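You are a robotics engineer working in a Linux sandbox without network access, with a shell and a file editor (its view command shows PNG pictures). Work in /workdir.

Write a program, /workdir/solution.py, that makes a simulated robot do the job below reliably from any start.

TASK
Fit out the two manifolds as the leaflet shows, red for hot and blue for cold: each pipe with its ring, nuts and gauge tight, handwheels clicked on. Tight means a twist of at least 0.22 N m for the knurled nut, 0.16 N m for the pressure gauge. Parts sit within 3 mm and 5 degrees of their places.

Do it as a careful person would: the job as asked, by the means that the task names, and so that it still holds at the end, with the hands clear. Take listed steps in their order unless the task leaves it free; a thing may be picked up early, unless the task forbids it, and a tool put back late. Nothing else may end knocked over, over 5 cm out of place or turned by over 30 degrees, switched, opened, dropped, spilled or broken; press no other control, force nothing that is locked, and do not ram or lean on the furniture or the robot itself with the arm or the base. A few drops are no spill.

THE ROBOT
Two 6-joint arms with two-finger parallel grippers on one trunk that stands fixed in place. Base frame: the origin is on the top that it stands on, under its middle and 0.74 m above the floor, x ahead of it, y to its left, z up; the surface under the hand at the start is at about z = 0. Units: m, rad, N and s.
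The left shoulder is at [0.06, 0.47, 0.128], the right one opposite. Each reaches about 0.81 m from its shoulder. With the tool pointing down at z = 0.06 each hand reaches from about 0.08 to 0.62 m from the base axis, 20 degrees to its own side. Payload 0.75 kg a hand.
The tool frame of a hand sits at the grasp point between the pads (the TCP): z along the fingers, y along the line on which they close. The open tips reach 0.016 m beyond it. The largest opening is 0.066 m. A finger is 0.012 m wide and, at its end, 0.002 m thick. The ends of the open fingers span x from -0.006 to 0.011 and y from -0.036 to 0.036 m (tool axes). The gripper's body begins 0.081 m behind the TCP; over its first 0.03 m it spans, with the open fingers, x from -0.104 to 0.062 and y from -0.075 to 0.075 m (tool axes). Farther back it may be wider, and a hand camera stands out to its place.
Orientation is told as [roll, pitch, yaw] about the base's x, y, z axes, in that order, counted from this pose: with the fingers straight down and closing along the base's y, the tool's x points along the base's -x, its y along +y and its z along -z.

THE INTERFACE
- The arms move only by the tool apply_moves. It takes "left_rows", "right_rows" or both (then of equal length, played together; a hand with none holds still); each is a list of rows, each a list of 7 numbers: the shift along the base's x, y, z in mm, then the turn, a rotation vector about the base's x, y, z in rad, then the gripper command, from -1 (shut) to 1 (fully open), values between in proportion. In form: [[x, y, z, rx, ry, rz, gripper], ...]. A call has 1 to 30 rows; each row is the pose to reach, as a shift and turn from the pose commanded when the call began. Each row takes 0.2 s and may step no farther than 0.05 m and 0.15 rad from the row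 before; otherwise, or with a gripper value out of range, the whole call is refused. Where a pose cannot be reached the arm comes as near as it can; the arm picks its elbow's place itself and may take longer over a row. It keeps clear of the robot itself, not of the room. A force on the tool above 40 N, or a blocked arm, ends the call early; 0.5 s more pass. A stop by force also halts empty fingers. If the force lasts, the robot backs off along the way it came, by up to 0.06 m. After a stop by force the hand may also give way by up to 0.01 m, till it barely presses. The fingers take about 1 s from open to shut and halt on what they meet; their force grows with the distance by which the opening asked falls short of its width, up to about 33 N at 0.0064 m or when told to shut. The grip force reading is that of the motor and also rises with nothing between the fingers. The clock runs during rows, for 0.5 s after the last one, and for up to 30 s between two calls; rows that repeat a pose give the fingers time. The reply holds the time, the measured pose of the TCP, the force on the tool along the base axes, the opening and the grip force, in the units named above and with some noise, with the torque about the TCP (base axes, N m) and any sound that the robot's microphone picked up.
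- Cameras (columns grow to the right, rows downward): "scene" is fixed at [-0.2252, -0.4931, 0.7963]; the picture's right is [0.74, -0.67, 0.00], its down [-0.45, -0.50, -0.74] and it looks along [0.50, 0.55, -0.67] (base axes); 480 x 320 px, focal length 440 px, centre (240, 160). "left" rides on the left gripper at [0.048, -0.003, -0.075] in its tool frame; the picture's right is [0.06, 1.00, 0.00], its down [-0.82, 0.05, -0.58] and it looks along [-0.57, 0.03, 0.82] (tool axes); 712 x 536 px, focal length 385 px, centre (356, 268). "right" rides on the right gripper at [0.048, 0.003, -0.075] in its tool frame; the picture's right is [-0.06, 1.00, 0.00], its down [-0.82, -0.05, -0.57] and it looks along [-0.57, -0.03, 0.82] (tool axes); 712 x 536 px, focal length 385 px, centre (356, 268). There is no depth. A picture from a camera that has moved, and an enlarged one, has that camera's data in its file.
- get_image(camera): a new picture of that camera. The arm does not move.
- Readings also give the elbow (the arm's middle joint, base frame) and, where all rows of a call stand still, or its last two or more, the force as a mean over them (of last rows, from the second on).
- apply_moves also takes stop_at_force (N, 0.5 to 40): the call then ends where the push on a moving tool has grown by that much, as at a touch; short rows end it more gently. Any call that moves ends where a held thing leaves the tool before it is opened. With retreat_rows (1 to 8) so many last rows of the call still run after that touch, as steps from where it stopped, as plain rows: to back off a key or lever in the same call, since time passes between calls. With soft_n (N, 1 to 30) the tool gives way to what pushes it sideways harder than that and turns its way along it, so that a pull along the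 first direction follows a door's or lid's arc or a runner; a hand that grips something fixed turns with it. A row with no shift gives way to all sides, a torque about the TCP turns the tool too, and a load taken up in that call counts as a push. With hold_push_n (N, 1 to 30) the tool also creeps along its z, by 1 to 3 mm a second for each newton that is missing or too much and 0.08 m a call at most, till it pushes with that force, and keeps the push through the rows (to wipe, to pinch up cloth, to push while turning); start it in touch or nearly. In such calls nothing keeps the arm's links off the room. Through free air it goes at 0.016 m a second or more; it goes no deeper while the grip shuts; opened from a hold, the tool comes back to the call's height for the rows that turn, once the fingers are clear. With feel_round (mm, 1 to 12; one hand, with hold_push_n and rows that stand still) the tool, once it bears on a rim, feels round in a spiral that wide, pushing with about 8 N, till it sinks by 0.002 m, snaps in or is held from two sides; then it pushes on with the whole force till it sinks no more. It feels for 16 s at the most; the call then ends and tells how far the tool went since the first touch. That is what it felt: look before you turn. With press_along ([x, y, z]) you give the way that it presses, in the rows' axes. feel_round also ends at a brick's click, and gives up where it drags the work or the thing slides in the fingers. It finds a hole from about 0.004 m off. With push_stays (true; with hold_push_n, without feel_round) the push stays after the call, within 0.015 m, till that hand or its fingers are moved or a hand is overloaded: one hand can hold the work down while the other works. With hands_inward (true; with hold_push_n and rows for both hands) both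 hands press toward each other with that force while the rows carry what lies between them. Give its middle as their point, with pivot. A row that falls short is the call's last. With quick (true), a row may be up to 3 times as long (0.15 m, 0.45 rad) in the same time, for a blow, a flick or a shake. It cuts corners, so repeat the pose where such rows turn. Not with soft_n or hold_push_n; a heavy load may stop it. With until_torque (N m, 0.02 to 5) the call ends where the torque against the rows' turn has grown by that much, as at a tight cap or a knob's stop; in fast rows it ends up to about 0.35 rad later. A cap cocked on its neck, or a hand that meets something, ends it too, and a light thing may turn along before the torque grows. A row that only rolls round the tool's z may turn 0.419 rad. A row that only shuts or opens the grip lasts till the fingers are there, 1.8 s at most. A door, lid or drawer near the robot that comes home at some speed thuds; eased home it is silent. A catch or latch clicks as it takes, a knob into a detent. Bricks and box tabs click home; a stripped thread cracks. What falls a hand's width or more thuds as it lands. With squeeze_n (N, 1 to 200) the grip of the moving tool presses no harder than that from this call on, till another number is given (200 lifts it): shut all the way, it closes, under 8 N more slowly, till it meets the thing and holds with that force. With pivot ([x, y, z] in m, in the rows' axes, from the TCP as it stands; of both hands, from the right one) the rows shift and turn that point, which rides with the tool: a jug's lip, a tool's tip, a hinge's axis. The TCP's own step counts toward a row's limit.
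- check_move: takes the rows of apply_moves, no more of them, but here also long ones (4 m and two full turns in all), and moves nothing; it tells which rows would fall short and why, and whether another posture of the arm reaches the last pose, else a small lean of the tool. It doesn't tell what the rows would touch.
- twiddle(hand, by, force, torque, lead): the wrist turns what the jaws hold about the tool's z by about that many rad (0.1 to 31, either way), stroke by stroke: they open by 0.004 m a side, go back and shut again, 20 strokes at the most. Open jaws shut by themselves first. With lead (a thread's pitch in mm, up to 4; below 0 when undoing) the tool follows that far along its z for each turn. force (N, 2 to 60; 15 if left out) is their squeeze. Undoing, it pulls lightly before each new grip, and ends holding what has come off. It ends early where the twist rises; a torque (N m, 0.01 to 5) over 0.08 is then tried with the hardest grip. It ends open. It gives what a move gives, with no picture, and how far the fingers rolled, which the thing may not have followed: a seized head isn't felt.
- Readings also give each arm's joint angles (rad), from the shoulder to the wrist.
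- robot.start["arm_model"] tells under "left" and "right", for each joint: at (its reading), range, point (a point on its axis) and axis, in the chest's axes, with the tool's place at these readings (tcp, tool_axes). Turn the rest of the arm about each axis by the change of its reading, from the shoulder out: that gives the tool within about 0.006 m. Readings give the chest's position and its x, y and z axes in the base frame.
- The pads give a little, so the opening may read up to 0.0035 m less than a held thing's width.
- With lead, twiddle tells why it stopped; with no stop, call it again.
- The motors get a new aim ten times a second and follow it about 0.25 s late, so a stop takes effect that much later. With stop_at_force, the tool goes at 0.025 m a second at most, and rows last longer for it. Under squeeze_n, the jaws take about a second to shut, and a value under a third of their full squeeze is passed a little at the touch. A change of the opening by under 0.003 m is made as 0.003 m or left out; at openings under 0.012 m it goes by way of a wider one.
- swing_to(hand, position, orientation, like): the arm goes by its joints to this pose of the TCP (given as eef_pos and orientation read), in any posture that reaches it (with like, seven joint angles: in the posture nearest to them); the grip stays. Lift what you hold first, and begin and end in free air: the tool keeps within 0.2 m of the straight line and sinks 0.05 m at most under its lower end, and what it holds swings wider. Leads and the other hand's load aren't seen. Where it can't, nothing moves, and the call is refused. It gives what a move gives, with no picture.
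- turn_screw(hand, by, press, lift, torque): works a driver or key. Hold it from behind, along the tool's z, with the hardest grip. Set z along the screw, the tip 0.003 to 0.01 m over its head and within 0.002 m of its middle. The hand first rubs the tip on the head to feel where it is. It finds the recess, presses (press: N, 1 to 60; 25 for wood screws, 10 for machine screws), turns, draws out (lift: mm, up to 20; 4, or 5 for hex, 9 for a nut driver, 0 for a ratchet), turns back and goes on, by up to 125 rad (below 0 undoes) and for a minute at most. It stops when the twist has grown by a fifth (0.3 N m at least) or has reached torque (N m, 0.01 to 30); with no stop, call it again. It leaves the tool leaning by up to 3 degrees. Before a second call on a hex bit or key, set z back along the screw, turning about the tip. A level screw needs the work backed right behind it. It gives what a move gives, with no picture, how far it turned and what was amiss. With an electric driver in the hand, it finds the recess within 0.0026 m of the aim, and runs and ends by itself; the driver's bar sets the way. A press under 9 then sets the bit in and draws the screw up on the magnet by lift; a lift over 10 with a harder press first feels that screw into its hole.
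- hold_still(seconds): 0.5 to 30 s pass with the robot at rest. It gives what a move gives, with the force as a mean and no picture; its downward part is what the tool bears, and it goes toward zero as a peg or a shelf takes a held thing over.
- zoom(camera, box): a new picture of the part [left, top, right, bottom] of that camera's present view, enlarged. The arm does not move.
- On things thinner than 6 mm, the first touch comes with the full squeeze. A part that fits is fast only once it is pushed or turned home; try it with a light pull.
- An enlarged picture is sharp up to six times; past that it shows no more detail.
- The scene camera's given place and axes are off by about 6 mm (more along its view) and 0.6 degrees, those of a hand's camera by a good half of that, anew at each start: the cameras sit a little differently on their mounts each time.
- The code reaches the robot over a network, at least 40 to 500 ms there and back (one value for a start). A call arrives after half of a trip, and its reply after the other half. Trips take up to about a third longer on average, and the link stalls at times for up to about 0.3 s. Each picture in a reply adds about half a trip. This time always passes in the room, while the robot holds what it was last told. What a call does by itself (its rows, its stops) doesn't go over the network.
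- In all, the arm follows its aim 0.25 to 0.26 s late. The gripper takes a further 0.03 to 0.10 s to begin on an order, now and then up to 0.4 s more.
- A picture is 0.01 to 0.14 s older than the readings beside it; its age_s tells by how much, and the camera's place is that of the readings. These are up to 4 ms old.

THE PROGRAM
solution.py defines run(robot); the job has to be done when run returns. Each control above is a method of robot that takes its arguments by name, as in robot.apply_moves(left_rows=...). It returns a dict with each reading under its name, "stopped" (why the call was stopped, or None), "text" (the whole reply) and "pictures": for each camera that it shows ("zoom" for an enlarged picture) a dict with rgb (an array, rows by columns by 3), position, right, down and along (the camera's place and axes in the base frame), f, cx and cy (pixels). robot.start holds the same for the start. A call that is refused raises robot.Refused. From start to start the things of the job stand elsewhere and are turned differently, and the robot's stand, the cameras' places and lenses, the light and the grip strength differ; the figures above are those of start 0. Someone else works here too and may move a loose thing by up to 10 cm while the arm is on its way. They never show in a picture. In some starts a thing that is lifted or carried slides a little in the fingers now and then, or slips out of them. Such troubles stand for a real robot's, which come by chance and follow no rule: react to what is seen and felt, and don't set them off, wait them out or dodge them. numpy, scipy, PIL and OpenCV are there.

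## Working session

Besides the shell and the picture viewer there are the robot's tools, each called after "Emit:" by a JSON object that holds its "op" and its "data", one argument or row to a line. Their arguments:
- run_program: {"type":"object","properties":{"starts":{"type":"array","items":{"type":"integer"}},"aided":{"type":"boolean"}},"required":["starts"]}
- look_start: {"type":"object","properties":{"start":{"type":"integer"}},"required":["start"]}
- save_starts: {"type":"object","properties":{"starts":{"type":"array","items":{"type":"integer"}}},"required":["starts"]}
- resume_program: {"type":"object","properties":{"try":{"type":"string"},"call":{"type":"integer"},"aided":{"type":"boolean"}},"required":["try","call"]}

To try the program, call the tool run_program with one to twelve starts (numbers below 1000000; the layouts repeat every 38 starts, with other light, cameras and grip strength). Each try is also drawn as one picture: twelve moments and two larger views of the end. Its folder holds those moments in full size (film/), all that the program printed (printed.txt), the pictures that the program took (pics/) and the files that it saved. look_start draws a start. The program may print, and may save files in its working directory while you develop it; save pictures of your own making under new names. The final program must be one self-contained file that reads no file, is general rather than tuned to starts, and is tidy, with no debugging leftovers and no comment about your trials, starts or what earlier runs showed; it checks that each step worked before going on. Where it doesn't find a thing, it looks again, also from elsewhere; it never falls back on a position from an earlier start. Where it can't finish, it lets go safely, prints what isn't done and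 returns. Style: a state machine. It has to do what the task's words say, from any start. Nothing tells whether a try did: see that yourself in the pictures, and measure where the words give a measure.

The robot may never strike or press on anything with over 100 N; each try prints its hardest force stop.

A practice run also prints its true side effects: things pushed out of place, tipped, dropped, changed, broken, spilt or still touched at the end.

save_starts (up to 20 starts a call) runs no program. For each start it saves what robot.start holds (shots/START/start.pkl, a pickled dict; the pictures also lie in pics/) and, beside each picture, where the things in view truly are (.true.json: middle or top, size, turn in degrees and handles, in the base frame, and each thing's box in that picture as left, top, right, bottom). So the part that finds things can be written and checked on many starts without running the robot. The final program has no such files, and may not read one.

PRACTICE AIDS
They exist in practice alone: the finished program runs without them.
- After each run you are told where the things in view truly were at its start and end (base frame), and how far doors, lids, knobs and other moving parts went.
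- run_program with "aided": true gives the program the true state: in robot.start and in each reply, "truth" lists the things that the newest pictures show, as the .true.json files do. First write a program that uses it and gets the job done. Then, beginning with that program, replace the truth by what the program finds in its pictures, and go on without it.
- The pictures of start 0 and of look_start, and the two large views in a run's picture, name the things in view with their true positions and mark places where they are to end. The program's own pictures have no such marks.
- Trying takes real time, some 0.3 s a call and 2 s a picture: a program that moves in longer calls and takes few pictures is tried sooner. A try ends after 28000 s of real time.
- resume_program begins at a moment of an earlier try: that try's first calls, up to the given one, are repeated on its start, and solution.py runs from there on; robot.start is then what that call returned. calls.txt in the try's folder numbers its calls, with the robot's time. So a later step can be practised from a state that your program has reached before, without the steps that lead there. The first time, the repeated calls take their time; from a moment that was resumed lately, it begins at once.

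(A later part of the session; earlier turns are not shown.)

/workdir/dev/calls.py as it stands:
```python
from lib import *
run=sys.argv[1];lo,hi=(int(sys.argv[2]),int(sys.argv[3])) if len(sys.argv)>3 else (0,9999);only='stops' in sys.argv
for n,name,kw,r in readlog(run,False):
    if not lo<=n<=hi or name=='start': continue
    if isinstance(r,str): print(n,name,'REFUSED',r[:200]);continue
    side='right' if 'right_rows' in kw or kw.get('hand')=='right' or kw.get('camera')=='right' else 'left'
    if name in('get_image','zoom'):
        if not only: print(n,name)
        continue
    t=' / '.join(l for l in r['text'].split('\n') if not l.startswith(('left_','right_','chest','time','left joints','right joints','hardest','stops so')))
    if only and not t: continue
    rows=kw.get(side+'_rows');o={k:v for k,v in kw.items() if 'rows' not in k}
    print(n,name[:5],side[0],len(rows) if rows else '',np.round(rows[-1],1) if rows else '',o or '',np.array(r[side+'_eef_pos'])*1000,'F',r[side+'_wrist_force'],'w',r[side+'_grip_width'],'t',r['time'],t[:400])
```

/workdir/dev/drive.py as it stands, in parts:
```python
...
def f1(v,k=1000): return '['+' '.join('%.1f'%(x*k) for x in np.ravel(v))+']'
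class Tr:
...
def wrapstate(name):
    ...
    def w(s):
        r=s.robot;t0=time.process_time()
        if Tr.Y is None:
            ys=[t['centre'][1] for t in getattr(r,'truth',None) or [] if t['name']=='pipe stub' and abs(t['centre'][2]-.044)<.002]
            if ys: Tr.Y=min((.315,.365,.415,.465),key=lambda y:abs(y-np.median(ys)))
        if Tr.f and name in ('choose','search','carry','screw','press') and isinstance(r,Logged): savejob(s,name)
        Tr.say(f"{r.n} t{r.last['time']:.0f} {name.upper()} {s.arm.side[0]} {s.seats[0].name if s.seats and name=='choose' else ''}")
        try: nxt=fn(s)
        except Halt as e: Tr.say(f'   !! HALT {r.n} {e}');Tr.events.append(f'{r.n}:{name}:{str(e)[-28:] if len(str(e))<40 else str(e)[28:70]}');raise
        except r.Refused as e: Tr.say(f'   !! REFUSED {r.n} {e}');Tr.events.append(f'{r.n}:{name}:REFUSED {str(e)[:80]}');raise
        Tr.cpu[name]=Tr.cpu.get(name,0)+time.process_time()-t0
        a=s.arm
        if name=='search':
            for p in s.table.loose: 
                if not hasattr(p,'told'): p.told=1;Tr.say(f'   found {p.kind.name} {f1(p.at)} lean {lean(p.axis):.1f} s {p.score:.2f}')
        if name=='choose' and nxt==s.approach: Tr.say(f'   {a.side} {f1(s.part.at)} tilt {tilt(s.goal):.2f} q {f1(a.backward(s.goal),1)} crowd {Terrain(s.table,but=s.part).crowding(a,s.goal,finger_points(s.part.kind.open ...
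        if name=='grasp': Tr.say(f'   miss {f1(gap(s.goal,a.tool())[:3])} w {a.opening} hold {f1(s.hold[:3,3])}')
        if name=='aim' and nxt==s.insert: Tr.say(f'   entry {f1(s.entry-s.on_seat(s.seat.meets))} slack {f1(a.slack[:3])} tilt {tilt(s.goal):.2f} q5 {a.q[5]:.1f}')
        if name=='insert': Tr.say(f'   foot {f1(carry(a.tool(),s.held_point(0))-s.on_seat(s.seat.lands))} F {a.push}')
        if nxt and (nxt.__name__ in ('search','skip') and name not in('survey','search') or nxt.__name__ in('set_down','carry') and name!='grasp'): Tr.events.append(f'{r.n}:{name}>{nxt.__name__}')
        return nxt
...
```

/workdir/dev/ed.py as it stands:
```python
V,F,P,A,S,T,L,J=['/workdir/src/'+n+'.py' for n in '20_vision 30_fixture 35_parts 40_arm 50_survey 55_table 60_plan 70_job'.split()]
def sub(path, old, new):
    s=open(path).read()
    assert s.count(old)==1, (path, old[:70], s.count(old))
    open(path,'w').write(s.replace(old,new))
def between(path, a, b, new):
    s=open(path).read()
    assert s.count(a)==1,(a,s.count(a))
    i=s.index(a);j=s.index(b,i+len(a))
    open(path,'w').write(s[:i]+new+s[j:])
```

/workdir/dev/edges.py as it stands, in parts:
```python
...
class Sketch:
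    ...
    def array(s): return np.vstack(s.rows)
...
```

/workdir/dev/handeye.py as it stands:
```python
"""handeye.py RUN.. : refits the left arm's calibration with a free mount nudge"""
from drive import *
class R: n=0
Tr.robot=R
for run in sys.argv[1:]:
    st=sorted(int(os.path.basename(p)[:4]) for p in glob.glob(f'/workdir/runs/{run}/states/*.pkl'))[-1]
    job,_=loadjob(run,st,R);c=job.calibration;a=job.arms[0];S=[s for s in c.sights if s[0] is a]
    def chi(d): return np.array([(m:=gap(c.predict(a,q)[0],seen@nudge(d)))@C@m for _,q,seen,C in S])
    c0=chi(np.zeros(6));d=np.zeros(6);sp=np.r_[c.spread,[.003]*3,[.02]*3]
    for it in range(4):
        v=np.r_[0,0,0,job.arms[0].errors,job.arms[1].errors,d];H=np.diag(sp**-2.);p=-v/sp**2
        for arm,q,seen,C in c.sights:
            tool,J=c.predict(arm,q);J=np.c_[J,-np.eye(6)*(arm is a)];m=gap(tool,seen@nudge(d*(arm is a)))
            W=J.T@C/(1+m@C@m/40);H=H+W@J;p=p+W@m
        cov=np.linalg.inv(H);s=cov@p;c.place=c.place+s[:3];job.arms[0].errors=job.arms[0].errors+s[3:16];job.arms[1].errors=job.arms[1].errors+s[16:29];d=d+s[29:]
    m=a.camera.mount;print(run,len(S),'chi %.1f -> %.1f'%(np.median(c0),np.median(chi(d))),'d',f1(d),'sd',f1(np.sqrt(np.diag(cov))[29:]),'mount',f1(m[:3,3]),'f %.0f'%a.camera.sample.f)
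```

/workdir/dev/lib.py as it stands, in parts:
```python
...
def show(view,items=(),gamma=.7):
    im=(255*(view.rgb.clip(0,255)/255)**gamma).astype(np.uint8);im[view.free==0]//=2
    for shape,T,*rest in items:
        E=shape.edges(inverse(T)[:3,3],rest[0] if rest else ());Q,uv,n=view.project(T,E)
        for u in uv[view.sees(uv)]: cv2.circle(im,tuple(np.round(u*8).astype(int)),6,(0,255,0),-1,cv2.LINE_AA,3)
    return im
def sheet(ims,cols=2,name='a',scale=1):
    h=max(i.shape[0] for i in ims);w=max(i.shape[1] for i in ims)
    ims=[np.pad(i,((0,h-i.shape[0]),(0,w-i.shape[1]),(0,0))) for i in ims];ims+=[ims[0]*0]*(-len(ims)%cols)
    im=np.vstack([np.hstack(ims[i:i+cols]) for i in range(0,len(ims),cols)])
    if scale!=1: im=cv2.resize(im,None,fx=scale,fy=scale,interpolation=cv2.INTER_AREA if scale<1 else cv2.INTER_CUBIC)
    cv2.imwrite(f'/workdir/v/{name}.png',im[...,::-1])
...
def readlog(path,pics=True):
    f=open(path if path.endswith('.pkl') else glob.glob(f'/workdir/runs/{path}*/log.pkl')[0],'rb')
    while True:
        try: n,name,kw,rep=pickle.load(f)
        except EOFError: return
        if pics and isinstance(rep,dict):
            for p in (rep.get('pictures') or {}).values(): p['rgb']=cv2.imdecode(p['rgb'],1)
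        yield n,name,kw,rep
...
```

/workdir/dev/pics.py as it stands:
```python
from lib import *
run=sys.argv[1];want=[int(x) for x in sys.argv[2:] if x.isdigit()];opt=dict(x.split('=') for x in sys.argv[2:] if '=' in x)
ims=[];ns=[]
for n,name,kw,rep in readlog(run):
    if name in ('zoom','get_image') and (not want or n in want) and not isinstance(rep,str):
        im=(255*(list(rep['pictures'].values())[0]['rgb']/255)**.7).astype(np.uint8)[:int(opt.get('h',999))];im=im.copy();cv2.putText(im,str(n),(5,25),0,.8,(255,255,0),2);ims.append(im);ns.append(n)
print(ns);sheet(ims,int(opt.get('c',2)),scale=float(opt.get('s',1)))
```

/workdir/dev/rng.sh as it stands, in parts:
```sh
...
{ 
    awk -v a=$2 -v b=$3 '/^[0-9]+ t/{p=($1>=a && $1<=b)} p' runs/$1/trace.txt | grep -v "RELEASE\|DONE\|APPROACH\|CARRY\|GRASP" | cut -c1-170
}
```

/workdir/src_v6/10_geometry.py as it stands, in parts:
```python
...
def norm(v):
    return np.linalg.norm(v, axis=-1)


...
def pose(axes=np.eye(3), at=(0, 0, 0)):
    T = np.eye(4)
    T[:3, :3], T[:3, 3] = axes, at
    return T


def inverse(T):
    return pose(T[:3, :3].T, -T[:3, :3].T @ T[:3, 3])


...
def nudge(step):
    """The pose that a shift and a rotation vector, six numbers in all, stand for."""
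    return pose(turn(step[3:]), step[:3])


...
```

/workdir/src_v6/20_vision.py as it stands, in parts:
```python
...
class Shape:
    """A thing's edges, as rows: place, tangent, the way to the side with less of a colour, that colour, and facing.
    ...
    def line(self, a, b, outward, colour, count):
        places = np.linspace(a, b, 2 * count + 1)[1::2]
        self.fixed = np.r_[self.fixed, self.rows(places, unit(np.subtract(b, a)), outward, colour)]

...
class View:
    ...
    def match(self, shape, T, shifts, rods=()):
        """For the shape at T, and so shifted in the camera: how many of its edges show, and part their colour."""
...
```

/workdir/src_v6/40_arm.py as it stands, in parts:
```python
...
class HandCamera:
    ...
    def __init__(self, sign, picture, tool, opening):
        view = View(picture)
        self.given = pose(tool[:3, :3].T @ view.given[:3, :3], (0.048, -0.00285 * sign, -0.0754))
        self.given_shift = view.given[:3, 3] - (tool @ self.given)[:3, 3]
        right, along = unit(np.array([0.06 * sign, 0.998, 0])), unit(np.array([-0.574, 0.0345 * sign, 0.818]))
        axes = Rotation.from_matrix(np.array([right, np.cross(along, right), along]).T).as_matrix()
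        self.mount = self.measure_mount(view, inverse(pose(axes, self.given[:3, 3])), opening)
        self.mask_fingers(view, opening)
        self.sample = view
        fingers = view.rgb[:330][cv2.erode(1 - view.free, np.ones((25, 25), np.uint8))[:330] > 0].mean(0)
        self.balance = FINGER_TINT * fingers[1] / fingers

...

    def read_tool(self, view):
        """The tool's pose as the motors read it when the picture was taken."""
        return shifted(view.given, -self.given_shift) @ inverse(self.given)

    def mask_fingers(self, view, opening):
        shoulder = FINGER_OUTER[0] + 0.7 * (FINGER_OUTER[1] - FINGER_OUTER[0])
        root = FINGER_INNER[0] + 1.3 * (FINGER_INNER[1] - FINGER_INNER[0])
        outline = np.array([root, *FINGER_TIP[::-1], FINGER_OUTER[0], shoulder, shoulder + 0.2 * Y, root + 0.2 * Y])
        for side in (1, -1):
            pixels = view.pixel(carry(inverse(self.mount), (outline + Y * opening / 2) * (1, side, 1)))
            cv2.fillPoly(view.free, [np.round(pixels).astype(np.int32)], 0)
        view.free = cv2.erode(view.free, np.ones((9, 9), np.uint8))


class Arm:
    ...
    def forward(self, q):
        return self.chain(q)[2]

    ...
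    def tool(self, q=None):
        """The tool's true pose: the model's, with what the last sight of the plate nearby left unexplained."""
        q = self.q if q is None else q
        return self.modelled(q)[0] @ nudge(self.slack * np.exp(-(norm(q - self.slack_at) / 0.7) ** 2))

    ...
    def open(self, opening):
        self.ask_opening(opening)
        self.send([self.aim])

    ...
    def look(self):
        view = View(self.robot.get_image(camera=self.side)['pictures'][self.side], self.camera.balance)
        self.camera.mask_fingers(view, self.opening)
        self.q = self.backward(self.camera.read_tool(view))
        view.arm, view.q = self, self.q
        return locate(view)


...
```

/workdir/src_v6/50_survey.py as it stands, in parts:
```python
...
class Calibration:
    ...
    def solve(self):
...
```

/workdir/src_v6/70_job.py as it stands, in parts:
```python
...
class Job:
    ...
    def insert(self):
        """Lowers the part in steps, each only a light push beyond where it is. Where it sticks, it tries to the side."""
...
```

```bash
cd /workdir/dev; python - <<'P'
from drive import *
n,_,_,start=next(readlog('036_start17'))
class R: pass
R.start=start
Tr.fits=[];a=Arm(R,'left');v=a.camera.sample;m=a.camera.mount
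for f in Tr.fits: print(f.found,f1(inverse(f.T)[:3,3]))
sh=Shape()
for s in (1,-1):
    for e in (FINGER_TIP,FINGER_INNER,FINGER_OUTER):
        p,q=(e+Y*a.opening/2)*(1,s,1);sh.line(p,q,Y,LIGHT,14)
v.free[:]=1
m2=inverse(nudge(np.array([2.9,-.4,1.6,-1.1,-.8,0])*MM))@m
sheet([show(v,[(sh,inverse(x))],.5)[150:] for x in (m,m2)],1,scale=1.3)
P
```

```text
123 [39.7 -4.6 -70.8]
91 [40.2 -5.4 -73.0]
123 [39.7 -4.6 -70.8]
80 [41.3 -7.7 -78.4]
61 [36.7 -4.8 -87.2]
65 [40.3 -4.3 -67.2]
```

View /workdir/v/a.png

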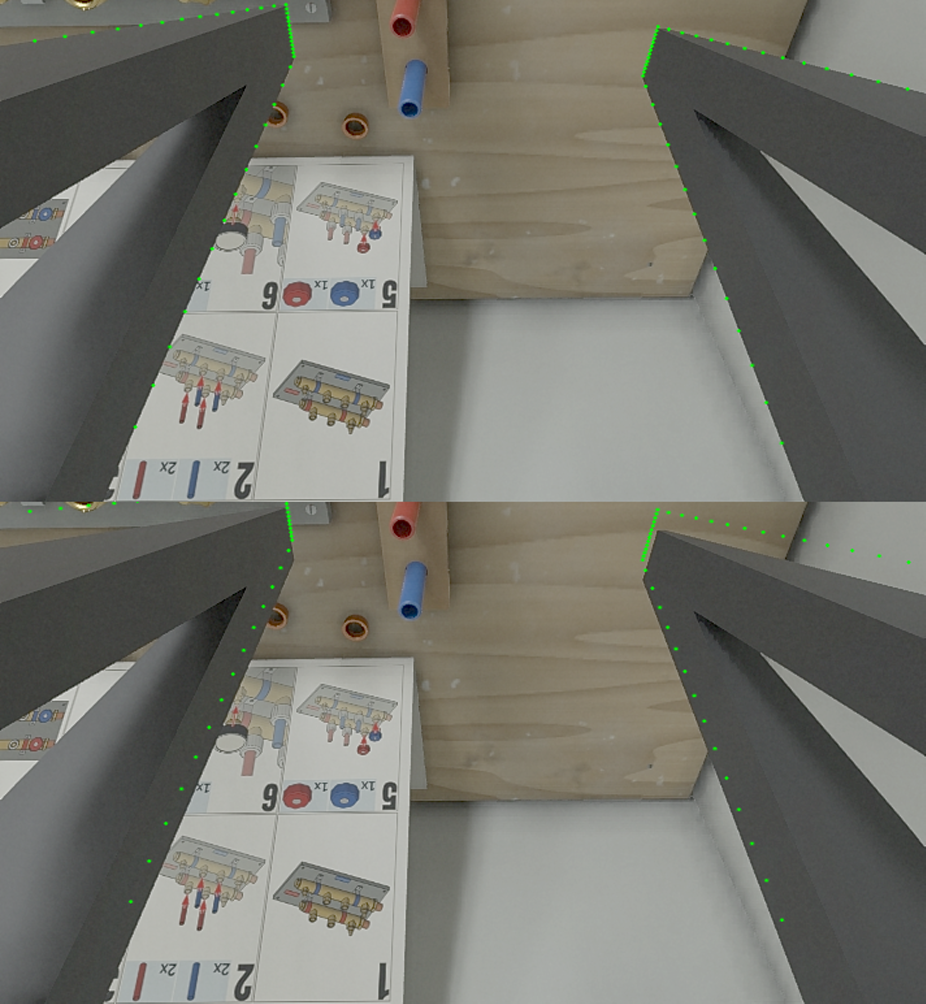

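```bash
cd /workdir/dev; cat > readtool.py <<'P'
from drive import *
for run in sys.argv[1:]:
  for side in ('left','right'):
    rows=[];last=None
    for n,name,kw,rep in readlog(run,False):
        if not isinstance(rep,dict): continue
        if n==0: print(run,list(rep['pictures'][side].keys())) if side=='left' and run==sys.argv[1] else 0
        if name=='get_image' and kw['camera']==side or n==0:
            p=rep['pictures'][side];src=rep if side+'_eef_pos' in rep else last
            axes = Rotation.from_euler('xyz', src[side + '_orientation']).as_matrix() @ DOWN
            rows.append((axes,np.array(p['position'])-src[side+'_eef_pos'],side+'_eef_pos' in rep))
        if side+'_eef_pos' in rep: last=rep
    A=np.vstack([np.c_[R,np.eye(3)] for R,_,_ in rows]);b=np.concatenate([d for _,d,_ in rows]);x=np.linalg.lstsq(A,b,rcond=None)[0]
    print(run,side,len(rows),sum(r[2] for r in rows),'tool',f1(x[:3]),'base',f1(x[3:]),'rms',f1((A@x-b).std()))
P
python readtool.py 036_start{17,68,69,73,75,74} 033_start{18,21,24}; cat ../runs/036_start17/pics/000_left.json 2>/dev/null| head -30; ls ../runs/036_start17/pics | head -3
```

```text
036_start17 ['position', 'right', 'down', 'along', 'f', 'cx', 'cy', 'age_s', 'rgb']
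036_start17 left 55 1 tool [50.9 -3.1 -72.6] base [-1.0 -0.4 0.8] rms [0.1]
036_start17 right 11 1 tool [48.0 2.8 -74.6] base [-0.9 0.0 0.7] rms [0.2]
036_start68 left 88 1 tool [48.0 -2.9 -74.7] base [-1.2 0.2 0.9] rms [0.2]
036_start68 right 7 1 tool [48.0 3.0 -74.4] base [-0.8 0.4 1.1] rms [0.2]
036_start69 left 47 1 tool [48.0 -2.9 -74.5] base [0.9 0.1 0.8] rms [0.2]
036_start69 right 8 1 tool [48.0 2.8 -74.8] base [0.7 -0.1 0.4] rms [0.2]
036_start73 left 48 1 tool [48.0 -2.8 -74.7] base [0.7 0.8 0.7] rms [0.2]
036_start73 right 9 1 tool [48.0 3.0 -74.5] base [0.7 0.4 0.7] rms [0.1]
036_start75 left 47 1 tool [47.9 -2.9 -74.3] base [0.9 -0.3 0.9] rms [0.3]
036_start75 right 14 1 tool [47.9 3.0 -74.5] base [0.6 -0.5 0.8] rms [0.1]
036_start74 left 54 1 tool [48.0 -2.8 -74.8] base [1.1 -0.4 0.6] rms [0.2]
036_start74 right 29 1 tool [47.8 2.8 -74.4] base [0.5 -0.6 1.0] rms [0.2]
033_start18 left 51 1 tool [48.0 -2.9 -74.8] base [-0.9 0.0 0.5] rms [0.2]
033_start18 right 8 1 tool [46.2 2.8 -72.0] base [-0.6 0.3 0.8] rms [0.3]
033_start21 left 54 1 tool [47.9 -2.9 -74.4] base [0.6 -0.8 1.0] rms [0.2]
033_start21 right 14 1 tool [48.0 2.8 -74.8] base [0.1 -0.7 0.5] rms [0.2]
033_start24 left 50 1 tool [48.0 -2.8 -74.9] base [-0.9 -0.2 0.4] rms [0.2]
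033_start24 right 8 1 tool [48.1 2.8 -74.9] base [-0.6 0.1 0.5] rms [0.2]
{"position": [0.2545, 0.4036, 0.3844], "right": [-0.0564, 0.9984, 0.0041], "down": [0.8197, 0.0439, 0.5711], "along": [0.57, 0.0355, -0.8209], "f": 385.1, "cx": 356.0, "cy": 268.0, "age_s": 0.021}000_left.json
000_left.png
000_right.json
```

```bash
cd /workdir/dev; cat > readtool2.py <<'P'
from drive import *
res=[];ang=[]
for run in sys.argv[1:]:
  for side in ('left','right'):
    rows=[];last=None
    for n,name,kw,rep in readlog(run,False):
        if not isinstance(rep,dict): continue
        if name=='get_image' and kw['camera']==side:
            p=rep['pictures'][side];src=last
            axes = Rotation.from_euler('xyz', src[side + '_orientation']).as_matrix() @ DOWN
            rows.append((axes,np.array(p['position'])-src[side+'_eef_pos'],n,axes.T@np.array([p['right'],p['down'],p['along']]).T))
        if side+'_eef_pos' in rep: last=rep
    A=np.vstack([np.c_[r[0],np.eye(3)] for r in rows]);b=np.concatenate([r[1] for r in rows]);x=np.linalg.lstsq(A,b,rcond=None)[0]
    e=norm((A@x-b).reshape(-1,3))*1000;res+=list(e)
    Rm=Rotation.from_matrix([r[3] for r in rows]);a=(Rm*Rm.mean().inv()).magnitude()*1000;ang+=list(a)
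    for r,k,aa in zip(rows,e,a):
        if k>1.5: print(run,side,r[2],'%.1f mm %.1f mrad'%(k,aa))
    if norm(x[:3]-(.048,-.00285*(1 if side=='left' else -1),-.0747))>.001: print(run,side,'TOOL',f1(x[:3]))
print(len(res),np.percentile(res,[50,90,99,100]),np.percentile(ang,[50,90,99,100]))
P
python readtool2.py 036_start{17,68,69,73,75,74,40,41} 033_start{18,19,21,22,24,26,28} 031_start{3,5,9,14,20,27,29,32,33}
```

```text
036_start17 left TOOL [50.9 -3.1 -72.6]
036_start75 left 13 2.4 mm 1.2 mrad
036_start74 left 13 1.9 mm 3.9 mrad
036_start40 left 595 2.0 mm 1.6 mrad
033_start18 right TOOL [46.2 2.8 -71.9]
033_start28 left 267 2.8 mm 0.8 mrad
031_start14 left 348 1.8 mm 4.0 mrad
1628 [0.26 0.43 0.81 2.79] [1.44 2.65 4.56 6.14]
```

```bash
cd /workdir
python - <<'P'
import sys;sys.path.insert(0,'dev')
from ed import *
between(A,"        self.given = pose(tool[:3, :3].T","        right, along = unit","""        place = np.array([0.048, -0.00285 * sign, -0.075])
        self.given_axes = tool[:3, :3].T @ view.given[:3, :3]
        self.information = np.diag([0.01] * 3 + [0.1] * 3)
        self.evidence = self.information @ np.r_[place, 0, 0, 0]
        self.read_tool(view, tool)
""")
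sub(A,"inverse(pose(axes, self.given[:3, 3]))","inverse(pose(axes, place))")
between(A,"    def read_tool(self, view):","    def mask_fingers",'''    def read_tool(self, view, last):
        """The tool's pose as the motors read it when the picture was taken, 'last' being their reading before that.

        The camera's given place is offset both in the tool's axes and in the base's; all pictures so far tell how.
        """
        axes, place = view.given[:3, :3] @ self.given_axes.T, view.given[:3, 3]
        J = np.c_[axes, np.eye(3)]
        self.information = self.information + J.T @ J
        self.evidence = self.evidence + J.T @ (place - last[:3, 3])
        return pose(axes, place - J @ np.linalg.solve(self.information, self.evidence))

''')
sub(A,"self.camera.read_tool(view))","self.camera.read_tool(view, self.forward(self.q)))")
P
grep -ln "read_tool\|camera.given" dev/*.py; cd dev; python pics.py 036_start68 193 195 197 c=2 s=1
```

```text
dev/chk.py
dev/chk2.py
dev/data.py
dev/g1.py
dev/gtest.py
dev/holdeval.py
dev/junk.py
dev/mountpic.py
dev/mounts.py
dev/shots.py
dev/shots0.py
dev/sights.py
dev/t1.py
dev/t3.py
dev/t4.py
dev/views.py
dev/wheel.py
[193, 195, 197]
```

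View /workdir/v/a.png

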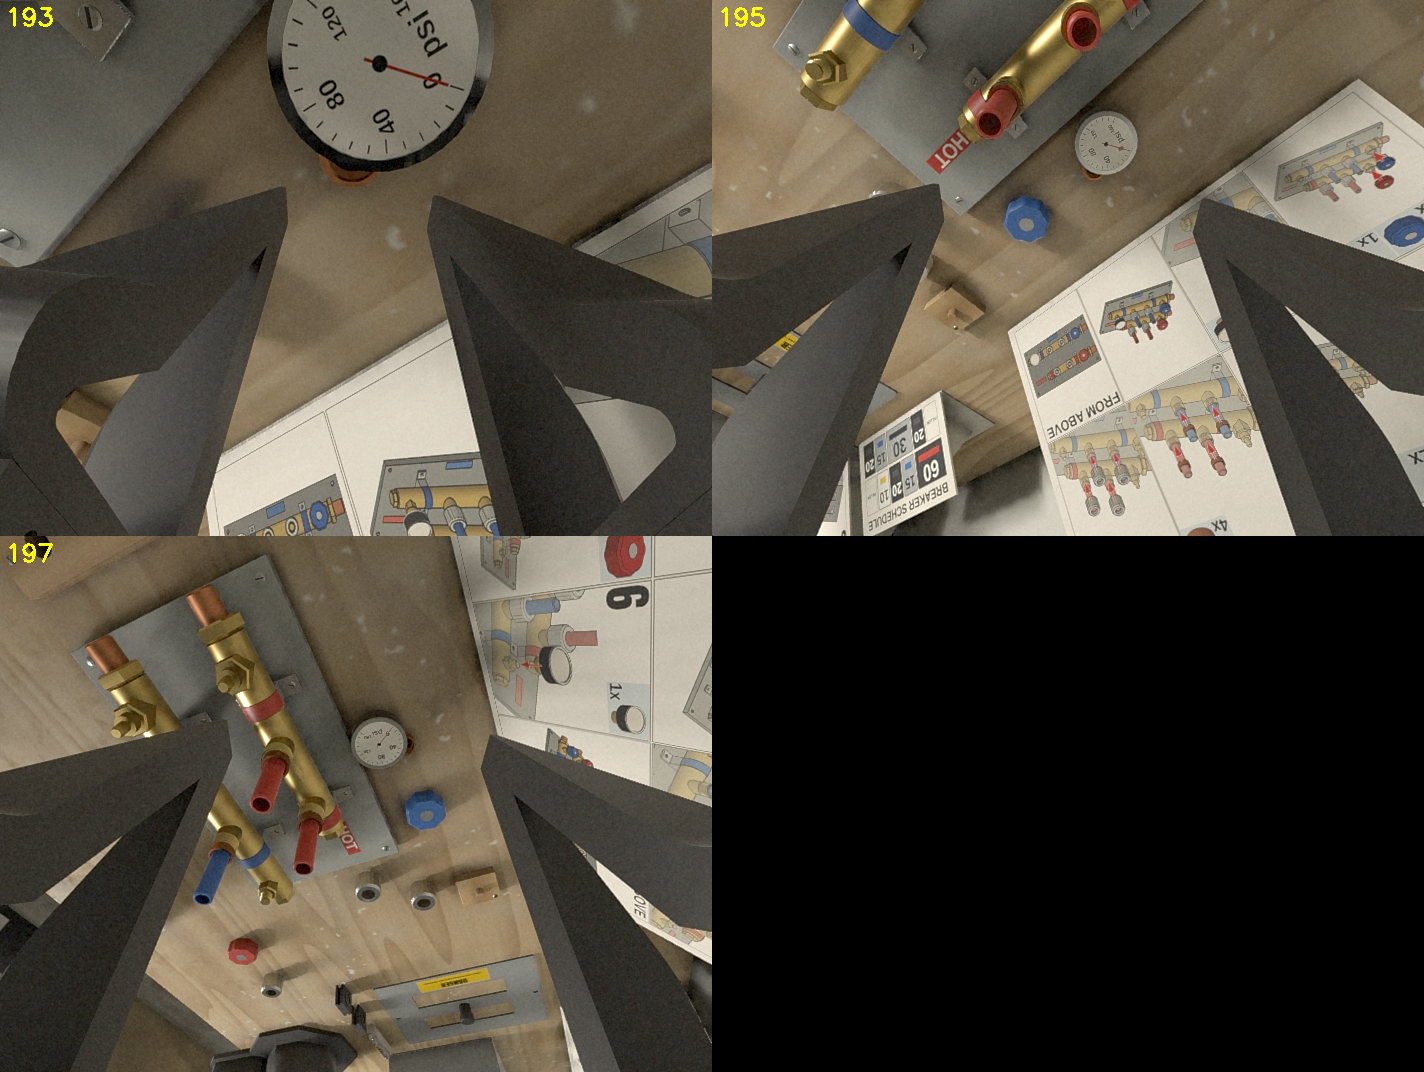

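```bash
cd /workdir; sed -i "s/if name=='grasp': Tr.say/if name=='grasp' and s.hold is None: Tr.say(f'   MISSED w {a.opening}')\n        elif name=='grasp': Tr.say/" dev/drive.py
cat > dev/brief.py <<'P'
"""brief.py RUN lo hi : a compact trace"""
import sys,re
lo,hi=(int(sys.argv[2]),int(sys.argv[3])) if len(sys.argv)>2 else (0,9999);n=0;ex=[];out=[]
def flush():
    global ex
    if ex:
        best=max(ex[1:],key=lambda l:float(l.split(' s ')[1].split()[0])) if len(ex)>1 else None
        out.append(ex[0].replace('examine','ex')+(' || best '+best.split(' s ')[1] if best else ''))
    ex=[]
for l in open(f'/workdir/runs/{sys.argv[1]}/trace.txt'):
    l=l.rstrip();m=re.match(r'(\d+) t\d+ (\w+)',l)
    if m: n=int(m[1])
    if not lo<=n<=hi: continue
    if l.startswith('   examine'): ex.append(l);continue
    flush()
    if m:
        if m[2] in('CARRY','RELEASE','GRASP','APPROACH','DONE','AIM','INSERT','SCREW','TIGHTEN','CHECK','PRESS'): continue
        if m[2]=='SEARCH' and out and 'SEARCH' in out[-1]: out[-1]+=' '+m[1];continue
    if re.match(r'   (stroke|foot|entry|miss|nosight)| \d\.\d\d',l) and '!!' not in l: continue
    out.append(l)
flush();print('\n'.join(re.sub(r'\.\d(?=[ \]])','',x) if 'q [' not in x else x for x in (o[:210] for o in out)))
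P
python dev/brief.py 036_start38 30 300; python dev/brief.py 036_start43 30 450 | grep -v "^   hold"
```

```text
30 t58 CHOOSE r red pipe on the hot manifold
   left [265.6 313.7 44.0] tilt 0.00 q [-0.6 -0.2 2.3 0.0 1.0 -0.1] crowd 0.1
   ex 33 red pipe s 0.76 moved [-1 -0 -0] T-me [1 0 0] tilt 0
   FORCED DROP 38 red pipe row 11 hand [361 52 195] True
   !! HALT 38 the held thing left the tool (forced)
   ex 43 red pipe s 0.10 moved [-1 1 -0] T-me [-41 77 -79] tilt 90 || best 0.05 moved [-0 0 -0] T-me [-42 78 -80] tilt 90
45 t92 SEARCH l
   TRUTH [('[317 131 20]', 90), ('[385 313 44]', 0), ('[445 313 44]', 0), ('[325 313 44]', 0)]
49 t99 SEARCH l 53 57
   found red pipe [316 130 20] lean 1 s 0.50
61 t139 CHOOSE l red pipe on the hot manifold
   left [385.5 312.7 44.0] tilt 0.00 q [-0.5 0.1 1.9 -0.0 1.1 0.1] crowd 0.1
   ex 63 red pipe s 0.80 moved [-2 0 -0] T-me [2 0 0] tilt 0
   hold 72 share 0.80 shift [-0 0 -1] turn 0 T-me [1 0 -1] tilt 1
   ex 87 red pipe s 0.92 moved [-0 -1 0] T-me [0 0 -0] tilt 0
87 t196 CHOOSE l red pipe on the hot manifold
87 t196 SEARCH l 91 95 99 103 107 111 115 119 123 127 131 135 139 143
147 t564 SKIP l
147 t564 CHOOSE l blue pipe on the cold manifold
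   left [325.5 313.5 44.0] tilt 0.00 q [-0.5 -0.0 2.1 0.0 1.0 -0.0] crowd 0.1
   ex 149 blue pipe s 0.88 moved [-1 -0 -0] T-me [1 0 0] tilt 0
   FORCED DROP 154 blue pipe row 10 hand [267 53 191] True
   !! HALT 154 the held thing left the tool (forced)
   ex 159 blue pipe s 0.07 moved [-2 1 -0] T-me [94 -3 0] tilt 0 || best 0.11 moved [2 3 -0] T-me [89 -5 0] tilt 0
161 t608 SEARCH l
   found blue pipe [328 191 20] lean 1 s 0.63
   TRUTH [('[308 130 20]', 90), ('[360 52 100]', 0), ('[445 313 44]', 0), ('[328 190 20]', 90)]
165 t614 CHOOSE l blue pipe on the cold manifold
   left [445.1 313.4 44.0] tilt 0.00 q [-0.4 0.3 1.7 0.0 1.1 -0.1] crowd 0.1
   ex 168 blue pipe s 0.86 moved [-1 -0 -0] T-me [2 0 0] tilt 0
   hold 173 share 0.87 shift [-1 0 0] turn 0 T-me [0 0 -0] tilt 1
   ex 187 blue pipe s 0.90 moved [-0 -0 -0] T-me [0 0 0] tilt 0
187 t650 CHOOSE l blue pipe on the cold manifold
187 t650 SEARCH l 191 195
   found blue pipe [327 191 20] lean 1 s 0.50
200 t679 CHOOSE l blue pipe on the cold manifold
200 t679 SEARCH l 204 208 213 217 221 225 229 233 237 241 245 249 253 257
261 t1033 SKIP l
261 t1033 CHOOSE l ring on the hot manifold
   left [216.1 366.4 4.5] tilt 0.00 q [-0.6 -0.3 2.6 -0.0 0.8 0.5] crowd 0.1
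   ex 263 ring s 0.94 moved [-2 -1 -0] T-me [0 1 1] tilt 0
   hold 269 share 0.94 shift [-0 0 -1] turn 0 T-me [-0 -0 0] tilt 1
   ex 289 ring s 0.84 moved [-0 1 -0] T-me [0 -0 1] tilt 0
289 t1096 CHOOSE l ring on the cold manifold
   left [99.3 284.0 4.5] tilt 0.20 q [-1.4 -0.1 2.5 -0.0 0.9 -0.0] crowd 0.1
   ex 292 ring s 0.94 moved [-0 -2 -0] T-me [0 2 0] tilt 0
Traceback (most recent call last):
  File "/workdir/dev/drive.py", line 115, in drive
    job.run(getattr(job,state))
    ~~~~~~~^^^^^^^^^^^^^^^^^^^^
  File "/workdir/src/70_job.py", line 26, in run
    state = state()
  File "/workdir/dev/drive.py", line 74, in w
    if name=='grasp': Tr.say(f'   miss {f1(gap(s.goal,a.tool())[:3])} w {a.opening} hold {f1(s.hold[:3,3])}')
                                                                                             ~~~~~~^^^^^^
TypeError: 'NoneType' object is not subscriptable

cpu {'wake': 0, 'find_plate': 1, 'survey': 3, 'search': 627, 'choose': 7, 'approach': 1, 'grasp': 0, 'carry': 0, 'check': 4, 'aim': 1, 'insert': 0, 'release': 0, 'done': 0, 'skip': 0} MB 215
31 t69 CHOOSE l red pipe on the hot manifold
   left [259.9 466.2 44.0] tilt 0.00 q [-0.0 -0.4 2.5 0.0 1.0 -0.0] crowd 0.1
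   ex 33 red pipe s 0.82 moved [0 -0 0] T-me [0 -0 -0] tilt 0
   FORCED DROP 38 red pipe row 8 hand [357 320 229] True
   !! HALT 38 the held thing left the tool (forced)
41 t92 SEARCH l
   found red pipe [275 451 66] lean 0 s 0.78
   TRUTH [('[275 451 64]', 0), ('[380 466 44]', 0), ('[440 467 44]', 0), ('[320 466 44]', 0)]
45 t100 CHOOSE l red pipe on the hot manifold
   left [275.4 451.1 66.0] tilt 0.00 q [-0.1 -0.3 2.4 0.0 1.1 -0.1] crowd 0.1
   ex 47 red pipe s 0.95 moved [-0 0 -1] T-me [0 -0 -0] tilt 0
   ex 67 red pipe s 0.95 moved [0 -0 -0] T-me [-0 0 0] tilt 0
67 t131 CHOOSE l red pipe on the hot manifold
   left [380.8 467.0 44.0] tilt 0.00 q [-0.0 0.0 2.1 0.0 1.0 -0.0] crowd 0.1
   ex 69 red pipe s 0.82 moved [-0 0 -0] T-me [0 -0 0] tilt 0
   ex 88 red pipe s 0.96 moved [0 -0 0] T-me [-0 -0 -0] tilt 0
88 t160 CHOOSE l blue pipe on the cold manifold
   left [320.7 466.0 44.0] tilt 0.00 q [-0.0 -0.2 2.3 -0.0 1.0 0.2] crowd 0.1
   ex 90 blue pipe s 0.88 moved [-0 -0 0] T-me [0 0 -0] tilt 0
   FORCED DROP 96 blue pipe row 12 hand [270 199 189] True
   !! HALT 96 the held thing left the tool (forced)
   ex 101 blue pipe s 0.21 moved [-1 1 0] T-me [93 -0 -0] tilt 0 || best 0.16 moved [5 0 -0] T-me [86 0 0] tilt 0
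103 t185 SEARCH l
   found blue pipe [442 244 8] lean 1 s 0.85
   TRUTH [('[359 206 100]', 0), ('[358 271 100]', 0), ('[440 467 44]', 0), ('[440 243 14]', 99)]
107 t190 CHOOSE l blue pipe on the cold manifold
   left [440.8 467.8 44.0] tilt 0.00 q [-0.0 0.2 1.9 0.0 1.1 -0.0] crowd 0.1
   ex 110 blue pipe s 0.89 moved [-0 -0 0] T-me [-0 -0 -0] tilt 0
   ex 125 blue pipe s 0.93 moved [-0 -0 0] T-me [0 0 -0] tilt 0
125 t219 CHOOSE l blue pipe on the cold manifold
   left [442.2 244.4 8.0] tilt 0.57 q [-0.3 0.7 1.3 -0.4 1.5 2.4] crowd 1.1
   ex 127 blue pipe s 0.70 moved [14 8 2] T-me [-15 -9 3] tilt 99 || best 0.66 moved [-2 -0 -2] T-me [1 0 -1] tilt 99
127 t225 CHOOSE l blue pipe on the cold manifold
   left [456.5 252.9 10.7] tilt 0.37 q [-0.7 0.4 1.8 0.5 0.9 -1.5] crowd 14.7
   ex 130 blue pipe s 0.90 moved [-14 -7 3] T-me [-0 -1 0] tilt 99 || best 0.49 moved [0 -1 -1] T-me [-2 -1 -11] tilt 99
130 t242 CHOOSE l blue pipe on the cold manifold
   left [441.6 245.2 13.7] tilt 0.76 q [-0.3 0.8 1.1 -0.5 1.7 2.4] crowd 2.6
   ex 133 blue pipe s 0.85 moved [-1 -1 0] T-me [0 -0 -0] tilt 99 || best 0.80 moved [0 -0 6] T-me [1 0 -0] tilt 99
   FORCED DROP 138 blue pipe row 13 hand [306 248 219] True
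   !! HALT 138 the held thing left the tool (forced)
141 t279 SEARCH l
   found blue pipe [447 273 8] lean 1 s 0.73
   TRUTH [('[359 206 100]', 0), ('[358 271 100]', 0), ('[267 205 100]', 0), ('[447 273 8]', 90)]
145 t289 CHOOSE l blue pipe on the cold manifold
   left [447.9 273.2 8.0] tilt 0.57 q [-0.2 0.5 1.6 -0.6 1.2 2.1] crowd 4.0
   ex 148 blue pipe s 0.78 moved [-0 0 0] T-me [0 -0 -0] tilt 90 || best 0.80 moved [0 0 0] T-me [-0 -0 -0] tilt 90
   ex 166 blue pipe s 0.98 moved [-0 0 0] T-me [0 -0 -0] tilt 180
166 t334 CHOOSE l ring on the hot manifold
   left [303.1 593.0 4.5] tilt 0.00 q [0.5 0.0 2.3 0.0 0.8 -0.3] crowd 0.1
   ex 169 ring s 0.95 moved [0 -0 0] T-me [-0 -0 -0] tilt 0
   ex 186 ring s 0.90 moved [0 0 -0] T-me [-0 -0 0] tilt 0
186 t368 CHOOSE l ring on the hot manifold
   left [341.9 638.4 4.5] tilt 0.00 q [0.5 0.2 2.1 -0.0 0.9 0.5] crowd 0.1
   ex 188 ring s 0.96 moved [-0 0 0] T-me [0 -0 -0] tilt 0
   FORCED DROP 193 ring row 14 hand [397 308 207] True
   !! HALT 193 the held thing left the tool (forced)
196 t387 SEARCH l
   found ring [407 472 26] lean 0 s 0.86
   TRUTH [('[473 345 5]', 0), ('[359 206 85]', 0), ('[406 471 29]', 0)]
200 t394 CHOOSE l ring on the hot manifold
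   left [407.1 472.4 26.5] tilt 0.00 q [0.0 0.2 2.0 -0.0 0.9 0.0] crowd 0.1
   ex 202 ring s 0.93 moved [-0 -0 2] T-me [0 -0 0] tilt 0
   ex 219 ring s 0.87 moved [0 -0 -0] T-me [-0 0 0] tilt 0
219 t425 CHOOSE l ring on the cold manifold
   left [474.0 345.8 4.5] tilt 0.00 q [-0.3 0.4 1.7 -0.0 1.0 1.3] crowd 0.2
   ex 221 ring s 0.92 moved [-0 0 0] T-me [-0 -0 -0] tilt 0
   ex 240 ring s 0.78 moved [0 -0 -0] T-me [-0 0 0] tilt 0
240 t458 CHOOSE l ring on the cold manifold
   left [609.6 461.0 4.5] tilt 0.40 q [0.1 0.8 1.2 -0.4 1.2 -1.5] crowd 0.2
   ex 242 ring s 0.82 moved [-1 0 0] T-me [-0 -0 -0] tilt 0
   ex 258 ring s 0.74 moved [0 -0 0] T-me [-0 0 0] tilt 0
258 t490 CHOOSE l nut on the hot manifold
   left [140.0 168.4 12.5] tilt 0.00 q [-1.3 0.1 2.2 -0.0 0.8 0.3] crowd 0.1
   ex 261 nut s 0.88 moved [1 0 0] T-me [-0 0 0] tilt 0
   FORCED DROP 266 nut row 20 hand [330 201 214] True
   !! HALT 266 the held thing left the tool (forced)
269 t513 SEARCH l
   TRUTH [('[288 33 13]', 0), ('[95 -36 13]', 0), ('[578 -78 13]', 0), ('[370 -122 17]', 90)]
273 t519 SEARCH l 277
   found nut [392 319 31] lean 1 s 0.56
281 t533 CHOOSE l nut on the hot manifold
   left [288.2 34.2 12.5] tilt 0.20 q [-1.1 0.8 1.1 0.0 1.5 0.2] crowd 0.1
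   ex 284 nut s 0.82 moved [-0 -0 -0] T-me [0 0 0] tilt 0
339 t644 CHOOSE l nut on the hot manifold
   left [95.4 -36.3 12.5] tilt 0.40 q [-1.4 0.8 1.1 -0.4 1.5 -1.0] crowd 0.5
   ex 343 nut s 0.89 moved [0 -0 -0] T-me [0 0 1] tilt 0
   FORCED DROP 353 nut row 19 hand [402 304 205] False
   !! HALT 353 the held thing left the tool (forced)
356 t672 SEARCH l
   TRUTH [('[359 206 82]', 0), ('[478 104 17]', 90), ('[578 -78 13]', 0), ('[370 -122 17]', 90)]
360 t678 SEARCH l
   found nut [235 308 28] lean 1 s 0.62
364 t684 CHOOSE l nut on the hot manifold
   right [578.4 -78.3 12.5] tilt 0.40 q [0.7 0.9 0.8 -0.1 1.0 0.2] crowd 0.5
   ex 367 nut s 0.73 moved [-1 -3 -0] T-me [1 3 0] tilt 0
371 t700 SET_DOWN r
377 t711 CHOOSE r nut on the hot manifold
   left [158.6 138.7 12.5] tilt 0.00 q [-1.3 0.2 2.1 -0.0 0.9 0.0] crowd 0.2
   ex 380 nut s 0.85 moved [-1 0 -0] T-me [-0 -0 0] tilt 0
440 t818 CHOOSE l nut on the cold manifold
   left [392.1 319.5 31.2] tilt 0.71 q [-0.3 0.7 1.4 -0.2 1.8 -0.3] crowd 1.6
   ex 444 nut s 0.26 moved [-14 -10 -0] T-me [-18 -37 51] tilt 0 || best 0.81 moved [4 -1 -0] T-me [-40 -43 63] tilt 0
444 t827 CHOOSE l nut on the cold manifold
   left [398.2 317.9 28.1] tilt 0.70 q [-0.3 0.7 1.4 -0.2 1.8 -0.3] crowd 1.9
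   ex 446 nut s 0.63 moved [3 -2 -0] T-me [-42 -44 54] tilt 0 || best 0.63 moved [2 4 -0] T-me [-39 -42 62] tilt 0
Traceback (most recent call last):
  File "/workdir/dev/drive.py", line 115, in drive
    job.run(getattr(job,state))
    ~~~~~~~^^^^^^^^^^^^^^^^^^^^
  File "/workdir/src/70_job.py", line 26, in run
    state = state()
  File "/workdir/dev/drive.py", line 74, in w
    if name=='grasp': Tr.say(f'   miss {f1(gap(s.goal,a.tool())[:3])} w {a.opening} hold {f1(s.hold[:3,3])}')
                                                                                             ~~~~~~^^^^^^
TypeError: 'NoneType' object is not subscriptable

cpu {'wake': 0, 'find_plate': 1, 'survey': 3, 'search': 31, 'choose': 16, 'approach': 48, 'grasp': 0, 'carry': 2, 'aim': 3, 'insert': 1, 'release': 0, 'check': 3, 'done': 0, 'screw': 0, 'tighten': 0, 'set_down'
```

```bash
cd /workdir; python dev/brief.py 036_start41 225 760 | grep -v "^   hold" | cut -c1-160; python dev/calls.py 036_start38 290 297 | cut -c1-200
```

```text
226 t889 CHOOSE l blue pipe on the cold manifold
   left [399.5 308.7 33.5] tilt 0.89 q [-0.0 0.5 1.8 -0.8 1.4 2.4] crowd 0.3
   ex 229 blue pipe s 0.74 moved [-1 3 -0] T-me [3 -0 -0] tilt 90 || best 0.60 moved [-4 -1 -0] T-me [8 5 14] tilt 90
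   FORCED DROP 234 blue pipe row 13 hand [362 232 205] True
   !! HALT 234 the held thing left the tool (forced)
237 t923 SEARCH l
   TRUTH [('[295 155 23]', 90), ('[366 54 100]', 0), ('[275 54 100]', 0), ('[148 584 8]', 90)]
241 t931 SEARCH l 245 250 254 258
   found blue pipe [149 586 8] lean 1 s 0.61
262 t992 CHOOSE l blue pipe on the cold manifold
262 t992 SEARCH l
   found blue pipe [148 582 8] lean 1 s 0.72
266 t1016 CHOOSE l blue pipe on the cold manifold
266 t1016 SEARCH l
   found blue pipe [148 583 8] lean 1 s 0.72
270 t1021 CHOOSE l blue pipe on the cold manifold
270 t1021 SEARCH l
   found blue pipe [148 584 8] lean 1 s 0.72
274 t1026 CHOOSE l blue pipe on the cold manifold
274 t1026 SEARCH l
   found blue pipe [149 583 8] lean 1 s 0.71
278 t1031 CHOOSE l blue pipe on the cold manifold
278 t1031 SEARCH l
   found blue pipe [148 583 8] lean 1 s 0.72
282 t1036 CHOOSE l blue pipe on the cold manifold
282 t1036 SEARCH l
   found blue pipe [148 583 8] lean 1 s 0.72
286 t1041 CHOOSE l blue pipe on the cold manifold
286 t1041 SEARCH l
   found blue pipe [149 584 8] lean 1 s 0.71
290 t1046 CHOOSE l blue pipe on the cold manifold
290 t1046 SEARCH l
   found blue pipe [148 583 8] lean 1 s 0.72
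294 t1051 CHOOSE l blue pipe on the cold manifold
294 t1051 SEARCH l
   found blue pipe [148 584 8] lean 1 s 0.71
298 t1056 CHOOSE l blue pipe on the cold manifold
298 t1056 SKIP l
298 t1056 CHOOSE l ring on the hot manifold
   left [239.5 424.3 4.5] tilt 0.00 q [-0.3 -0.3 2.6 -0.0 0.8 0.0] crowd 0.1
   ex 300 ring s 0.94 moved [-2 0 -0] T-me [1 -0 0] tilt 0
   ex 319 ring s 0.86 moved [0 -0 0] T-me [-0 -0 0] tilt 0
319 t1091 CHOOSE l ring on the cold manifold
   left [498.9 489.1 4.5] tilt 0.00 q [0.0 0.5 1.7 -0.0 1.0 0.0] crowd 0.1
   ex 322 ring s 0.96 moved [-2 -0 1] T-me [1 -0 -1] tilt 0
   ex 341 ring s 0.85 moved [-0 -0 0] T-me [0 0 -0] tilt 0
341 t1127 CHOOSE l nut on the hot manifold
   left [127.1 -149.6 12.5] tilt 0.40 q [-1.4 0.8 1.0 -0.2 0.9 0.5] crowd 0.1
   ex 343 nut s 0.83 moved [-0 0 0] T-me [-1 -0 0] tilt 0
   FORCED DROP 349 nut row 13 hand [356 31 201] True
   !! HALT 349 the held thing left the tool (forced)
352 t1147 SEARCH l
   TRUTH [('[265 -123 13]', 0), ('[502 -299 17]', 90), ('[242 -276 13]', 0), ('[485 -39 13]', 0)]
356 t1154 CHOOSE l nut on the hot manifold
   left [263.6 -120.8 12.5] tilt 0.60 q [-1.4 0.9 0.9 0.6 1.1 -1.4] crowd 0.7
   ex 358 nut s 0.71 moved [1 -2 0] T-me [0 -0 -0] tilt 0
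441 t1285 CHOOSE l nut on the cold manifold
   right [242.4 -278.3 12.5] tilt 0.20 q [0.8 0.1 2.2 0.0 1.0 0.0] crowd 0.1
   ex 444 nut s 0.86 moved [-0 3 0] T-me [0 -1 -0] tilt 0
447 t1299 SET_DOWN r
   FORCED DROP 449 nut row 10 hand [167 15 101] True
   !! HALT 449 the held thing left the tool (forced)
452 t1307 SEARCH r
   TRUTH [('[367 55 82]', 0), ('[502 -299 17]', 90), ('[239 -100 13]', 0), ('[485 -39 13]', 0)]
456 t1312 CHOOSE r nut on the cold manifold
   left [485.5 -40.2 12.5] tilt 0.40 q [-0.9 1.0 0.6 0.0 1.1 -0.1] crowd 1.1
   ex 459 nut s 0.81 moved [0 0 1] T-me [-0 -0 -1] tilt 0
535 t1427 CHOOSE l red handwheel on the hot manifold
   left [129.4 92.5 9.5] tilt 0.00 q [-1.4 0.3 1.9 0.0 0.9 -2.2] crowd 0.2
   ex 540 red handwheel s 0.95 moved [0 1 0] T-me [-0 -0 -0] tilt 0
   FORCED DROP 545 red handwheel row 17 hand [367 191 155] True
   !! HALT 545 the held thing left the tool (forced)
   ex 550 red handwheel s 0.13 moved [-1 -2 -0] T-me [-38 -11 -67] tilt 5 || best 0.16 moved [0 -2 -1] T-me [-40 -11 -66] tilt 5
552 t1462 SEARCH l
   found red handwheel [325 175 21] lean 0 s 0.85
   TRUTH [('[326 176 23]', 5), ('[168 -272 10]', 0)]
556 t1470 CHOOSE l red handwheel on the hot manifold
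   left [325.4 175.4 21.5] tilt 0.00 q [-0.8 0.3 1.9 -0.0 1.0 2.3] crowd 2.6
   ex 558 red handwheel s 0.77 moved [0 0 1] T-me [0 -0 -0] tilt 5
581 t1509 CHOOSE l blue handwheel on the cold manifold
   right [168.0 -275.7 9.5] tilt 0.20 q [1.1 -0.3 2.6 -0.0 0.6 0.0] crowd 0.1
   ex 584 blue handwheel s 0.96 moved [-0 2 1] T-me [0 0 -1] tilt 0
588 t1522 SET_DOWN r
   FORCED DROP 590 blue handwheel row 11 hand [172 82 97] True
   !! HALT 590 the held thing left the tool (forced)
593 t1531 SEARCH r
   found blue handwheel [163 -29 9] lean 0 s 0.95
   TRUTH [('[366 190 90]', 0), ('[163 -30 10]', 0)]
597 t1537 CHOOSE r blue handwheel on the cold manifold
   left [163.5 -29.8 9.5] tilt 0.00 q [-1.4 0.7 1.3 -0.0 1.2 0.2] crowd 0.2
   ex 600 blue handwheel s 0.91 moved [0 0 0] T-me [-0 -0 -0] tilt 0
621 t1576 CHOOSE l gauge on the cold manifold
   right [339.6 -159.5 19.0] tilt 0.20 q [0.8 0.3 1.9 0.1 0.8 -0.6] crowd 0.1
   ex 624 gauge s 0.88 moved [-0 -0 -0] T-me [-0 0 0] tilt 0
627 t1589 SET_DOWN r
   FORCED DROP 629 gauge row 18 hand [168 82 104] True
   !! HALT 629 the held thing left the tool (forced)
632 t1599 SEARCH r
   TRUTH [('[187 92 21]', 53)]
636 t1605 SEARCH r
   found gauge [186 93 21] lean 0 s 0.58
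640 t1614 CHOOSE r gauge on the cold manifold
   left [186.1 93.2 21.0] tilt 0.14 q [-1.2 0.3 1.8 -0.1 1.1 2.0] crowd 2.6
   ex 645 gauge s 0.73 moved [1 -0 -0] T-me [0 -0 0] tilt 53 || best 0.73 moved [-0 -0 -0] T-me [0 -0 0] tilt 53
731 t1775 CHOOSE l
731 t1775 FINISH l
cpu {'wake': 0, 'find_plate': 1, 'survey': 3, 'search': 585, 'choose': 17, 'approach': 46, 'grasp': 0, 'carry': 2, 'check': 8, 'aim': 3, 'insert': 1, 'release':
290 apply l 30 [-273.9  212.7 -131.3    0.3    0.     1.3    0.1]  [ 94.9 278.9  63.8] F [-0.9, -1.3, 6.7] w 0.037 t 1104.9 
291 apply l 2 [ 0.5 -2.1  2.6 -0.  -0.  -0.   0.1]  [ 94.9 279.   63.4] F [-0.4, 1.5, 1.4] w 0.037 t 1106.0 
292 get_image
293 apply l 7 [ -1.6   3.8 -47.7   0.   -0.    0.    0.1]  [ 93.6 278.3  19. ] F [0.6, -2.5, 7.4] w 0.037 t 1108.4 
294 apply l 2 [ 1.8 -2.7  5.5 -0.  -0.  -0.   0.1]  [ 94.6 278.7  19.4] F [1.3, -10.3, -4.1] w 0.037 t 1109.5 
295 apply l 1 [-0.5 -1.4  0.4  0.   0.  -0.   0.1]  [ 94.  279.9  19.7] F [-0.3, 4.0, -6.6] w 0.037 t 1110.3 
296 apply l 1 [ 0.  0.  0.  0.  0.  0. -1.] {'squeeze_n': 200} [ 93.9 279.7  20.1] F [-0.1, 3.2, -6.1] w 0.0 t 1112.0 
297 apply l 1 [0.  0.  0.  0.  0.  0.  0.1]  [ 93.8 279.4  20.2] F [0.6, 2.4, -3.3] w 0.037 t 1113.3 
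```

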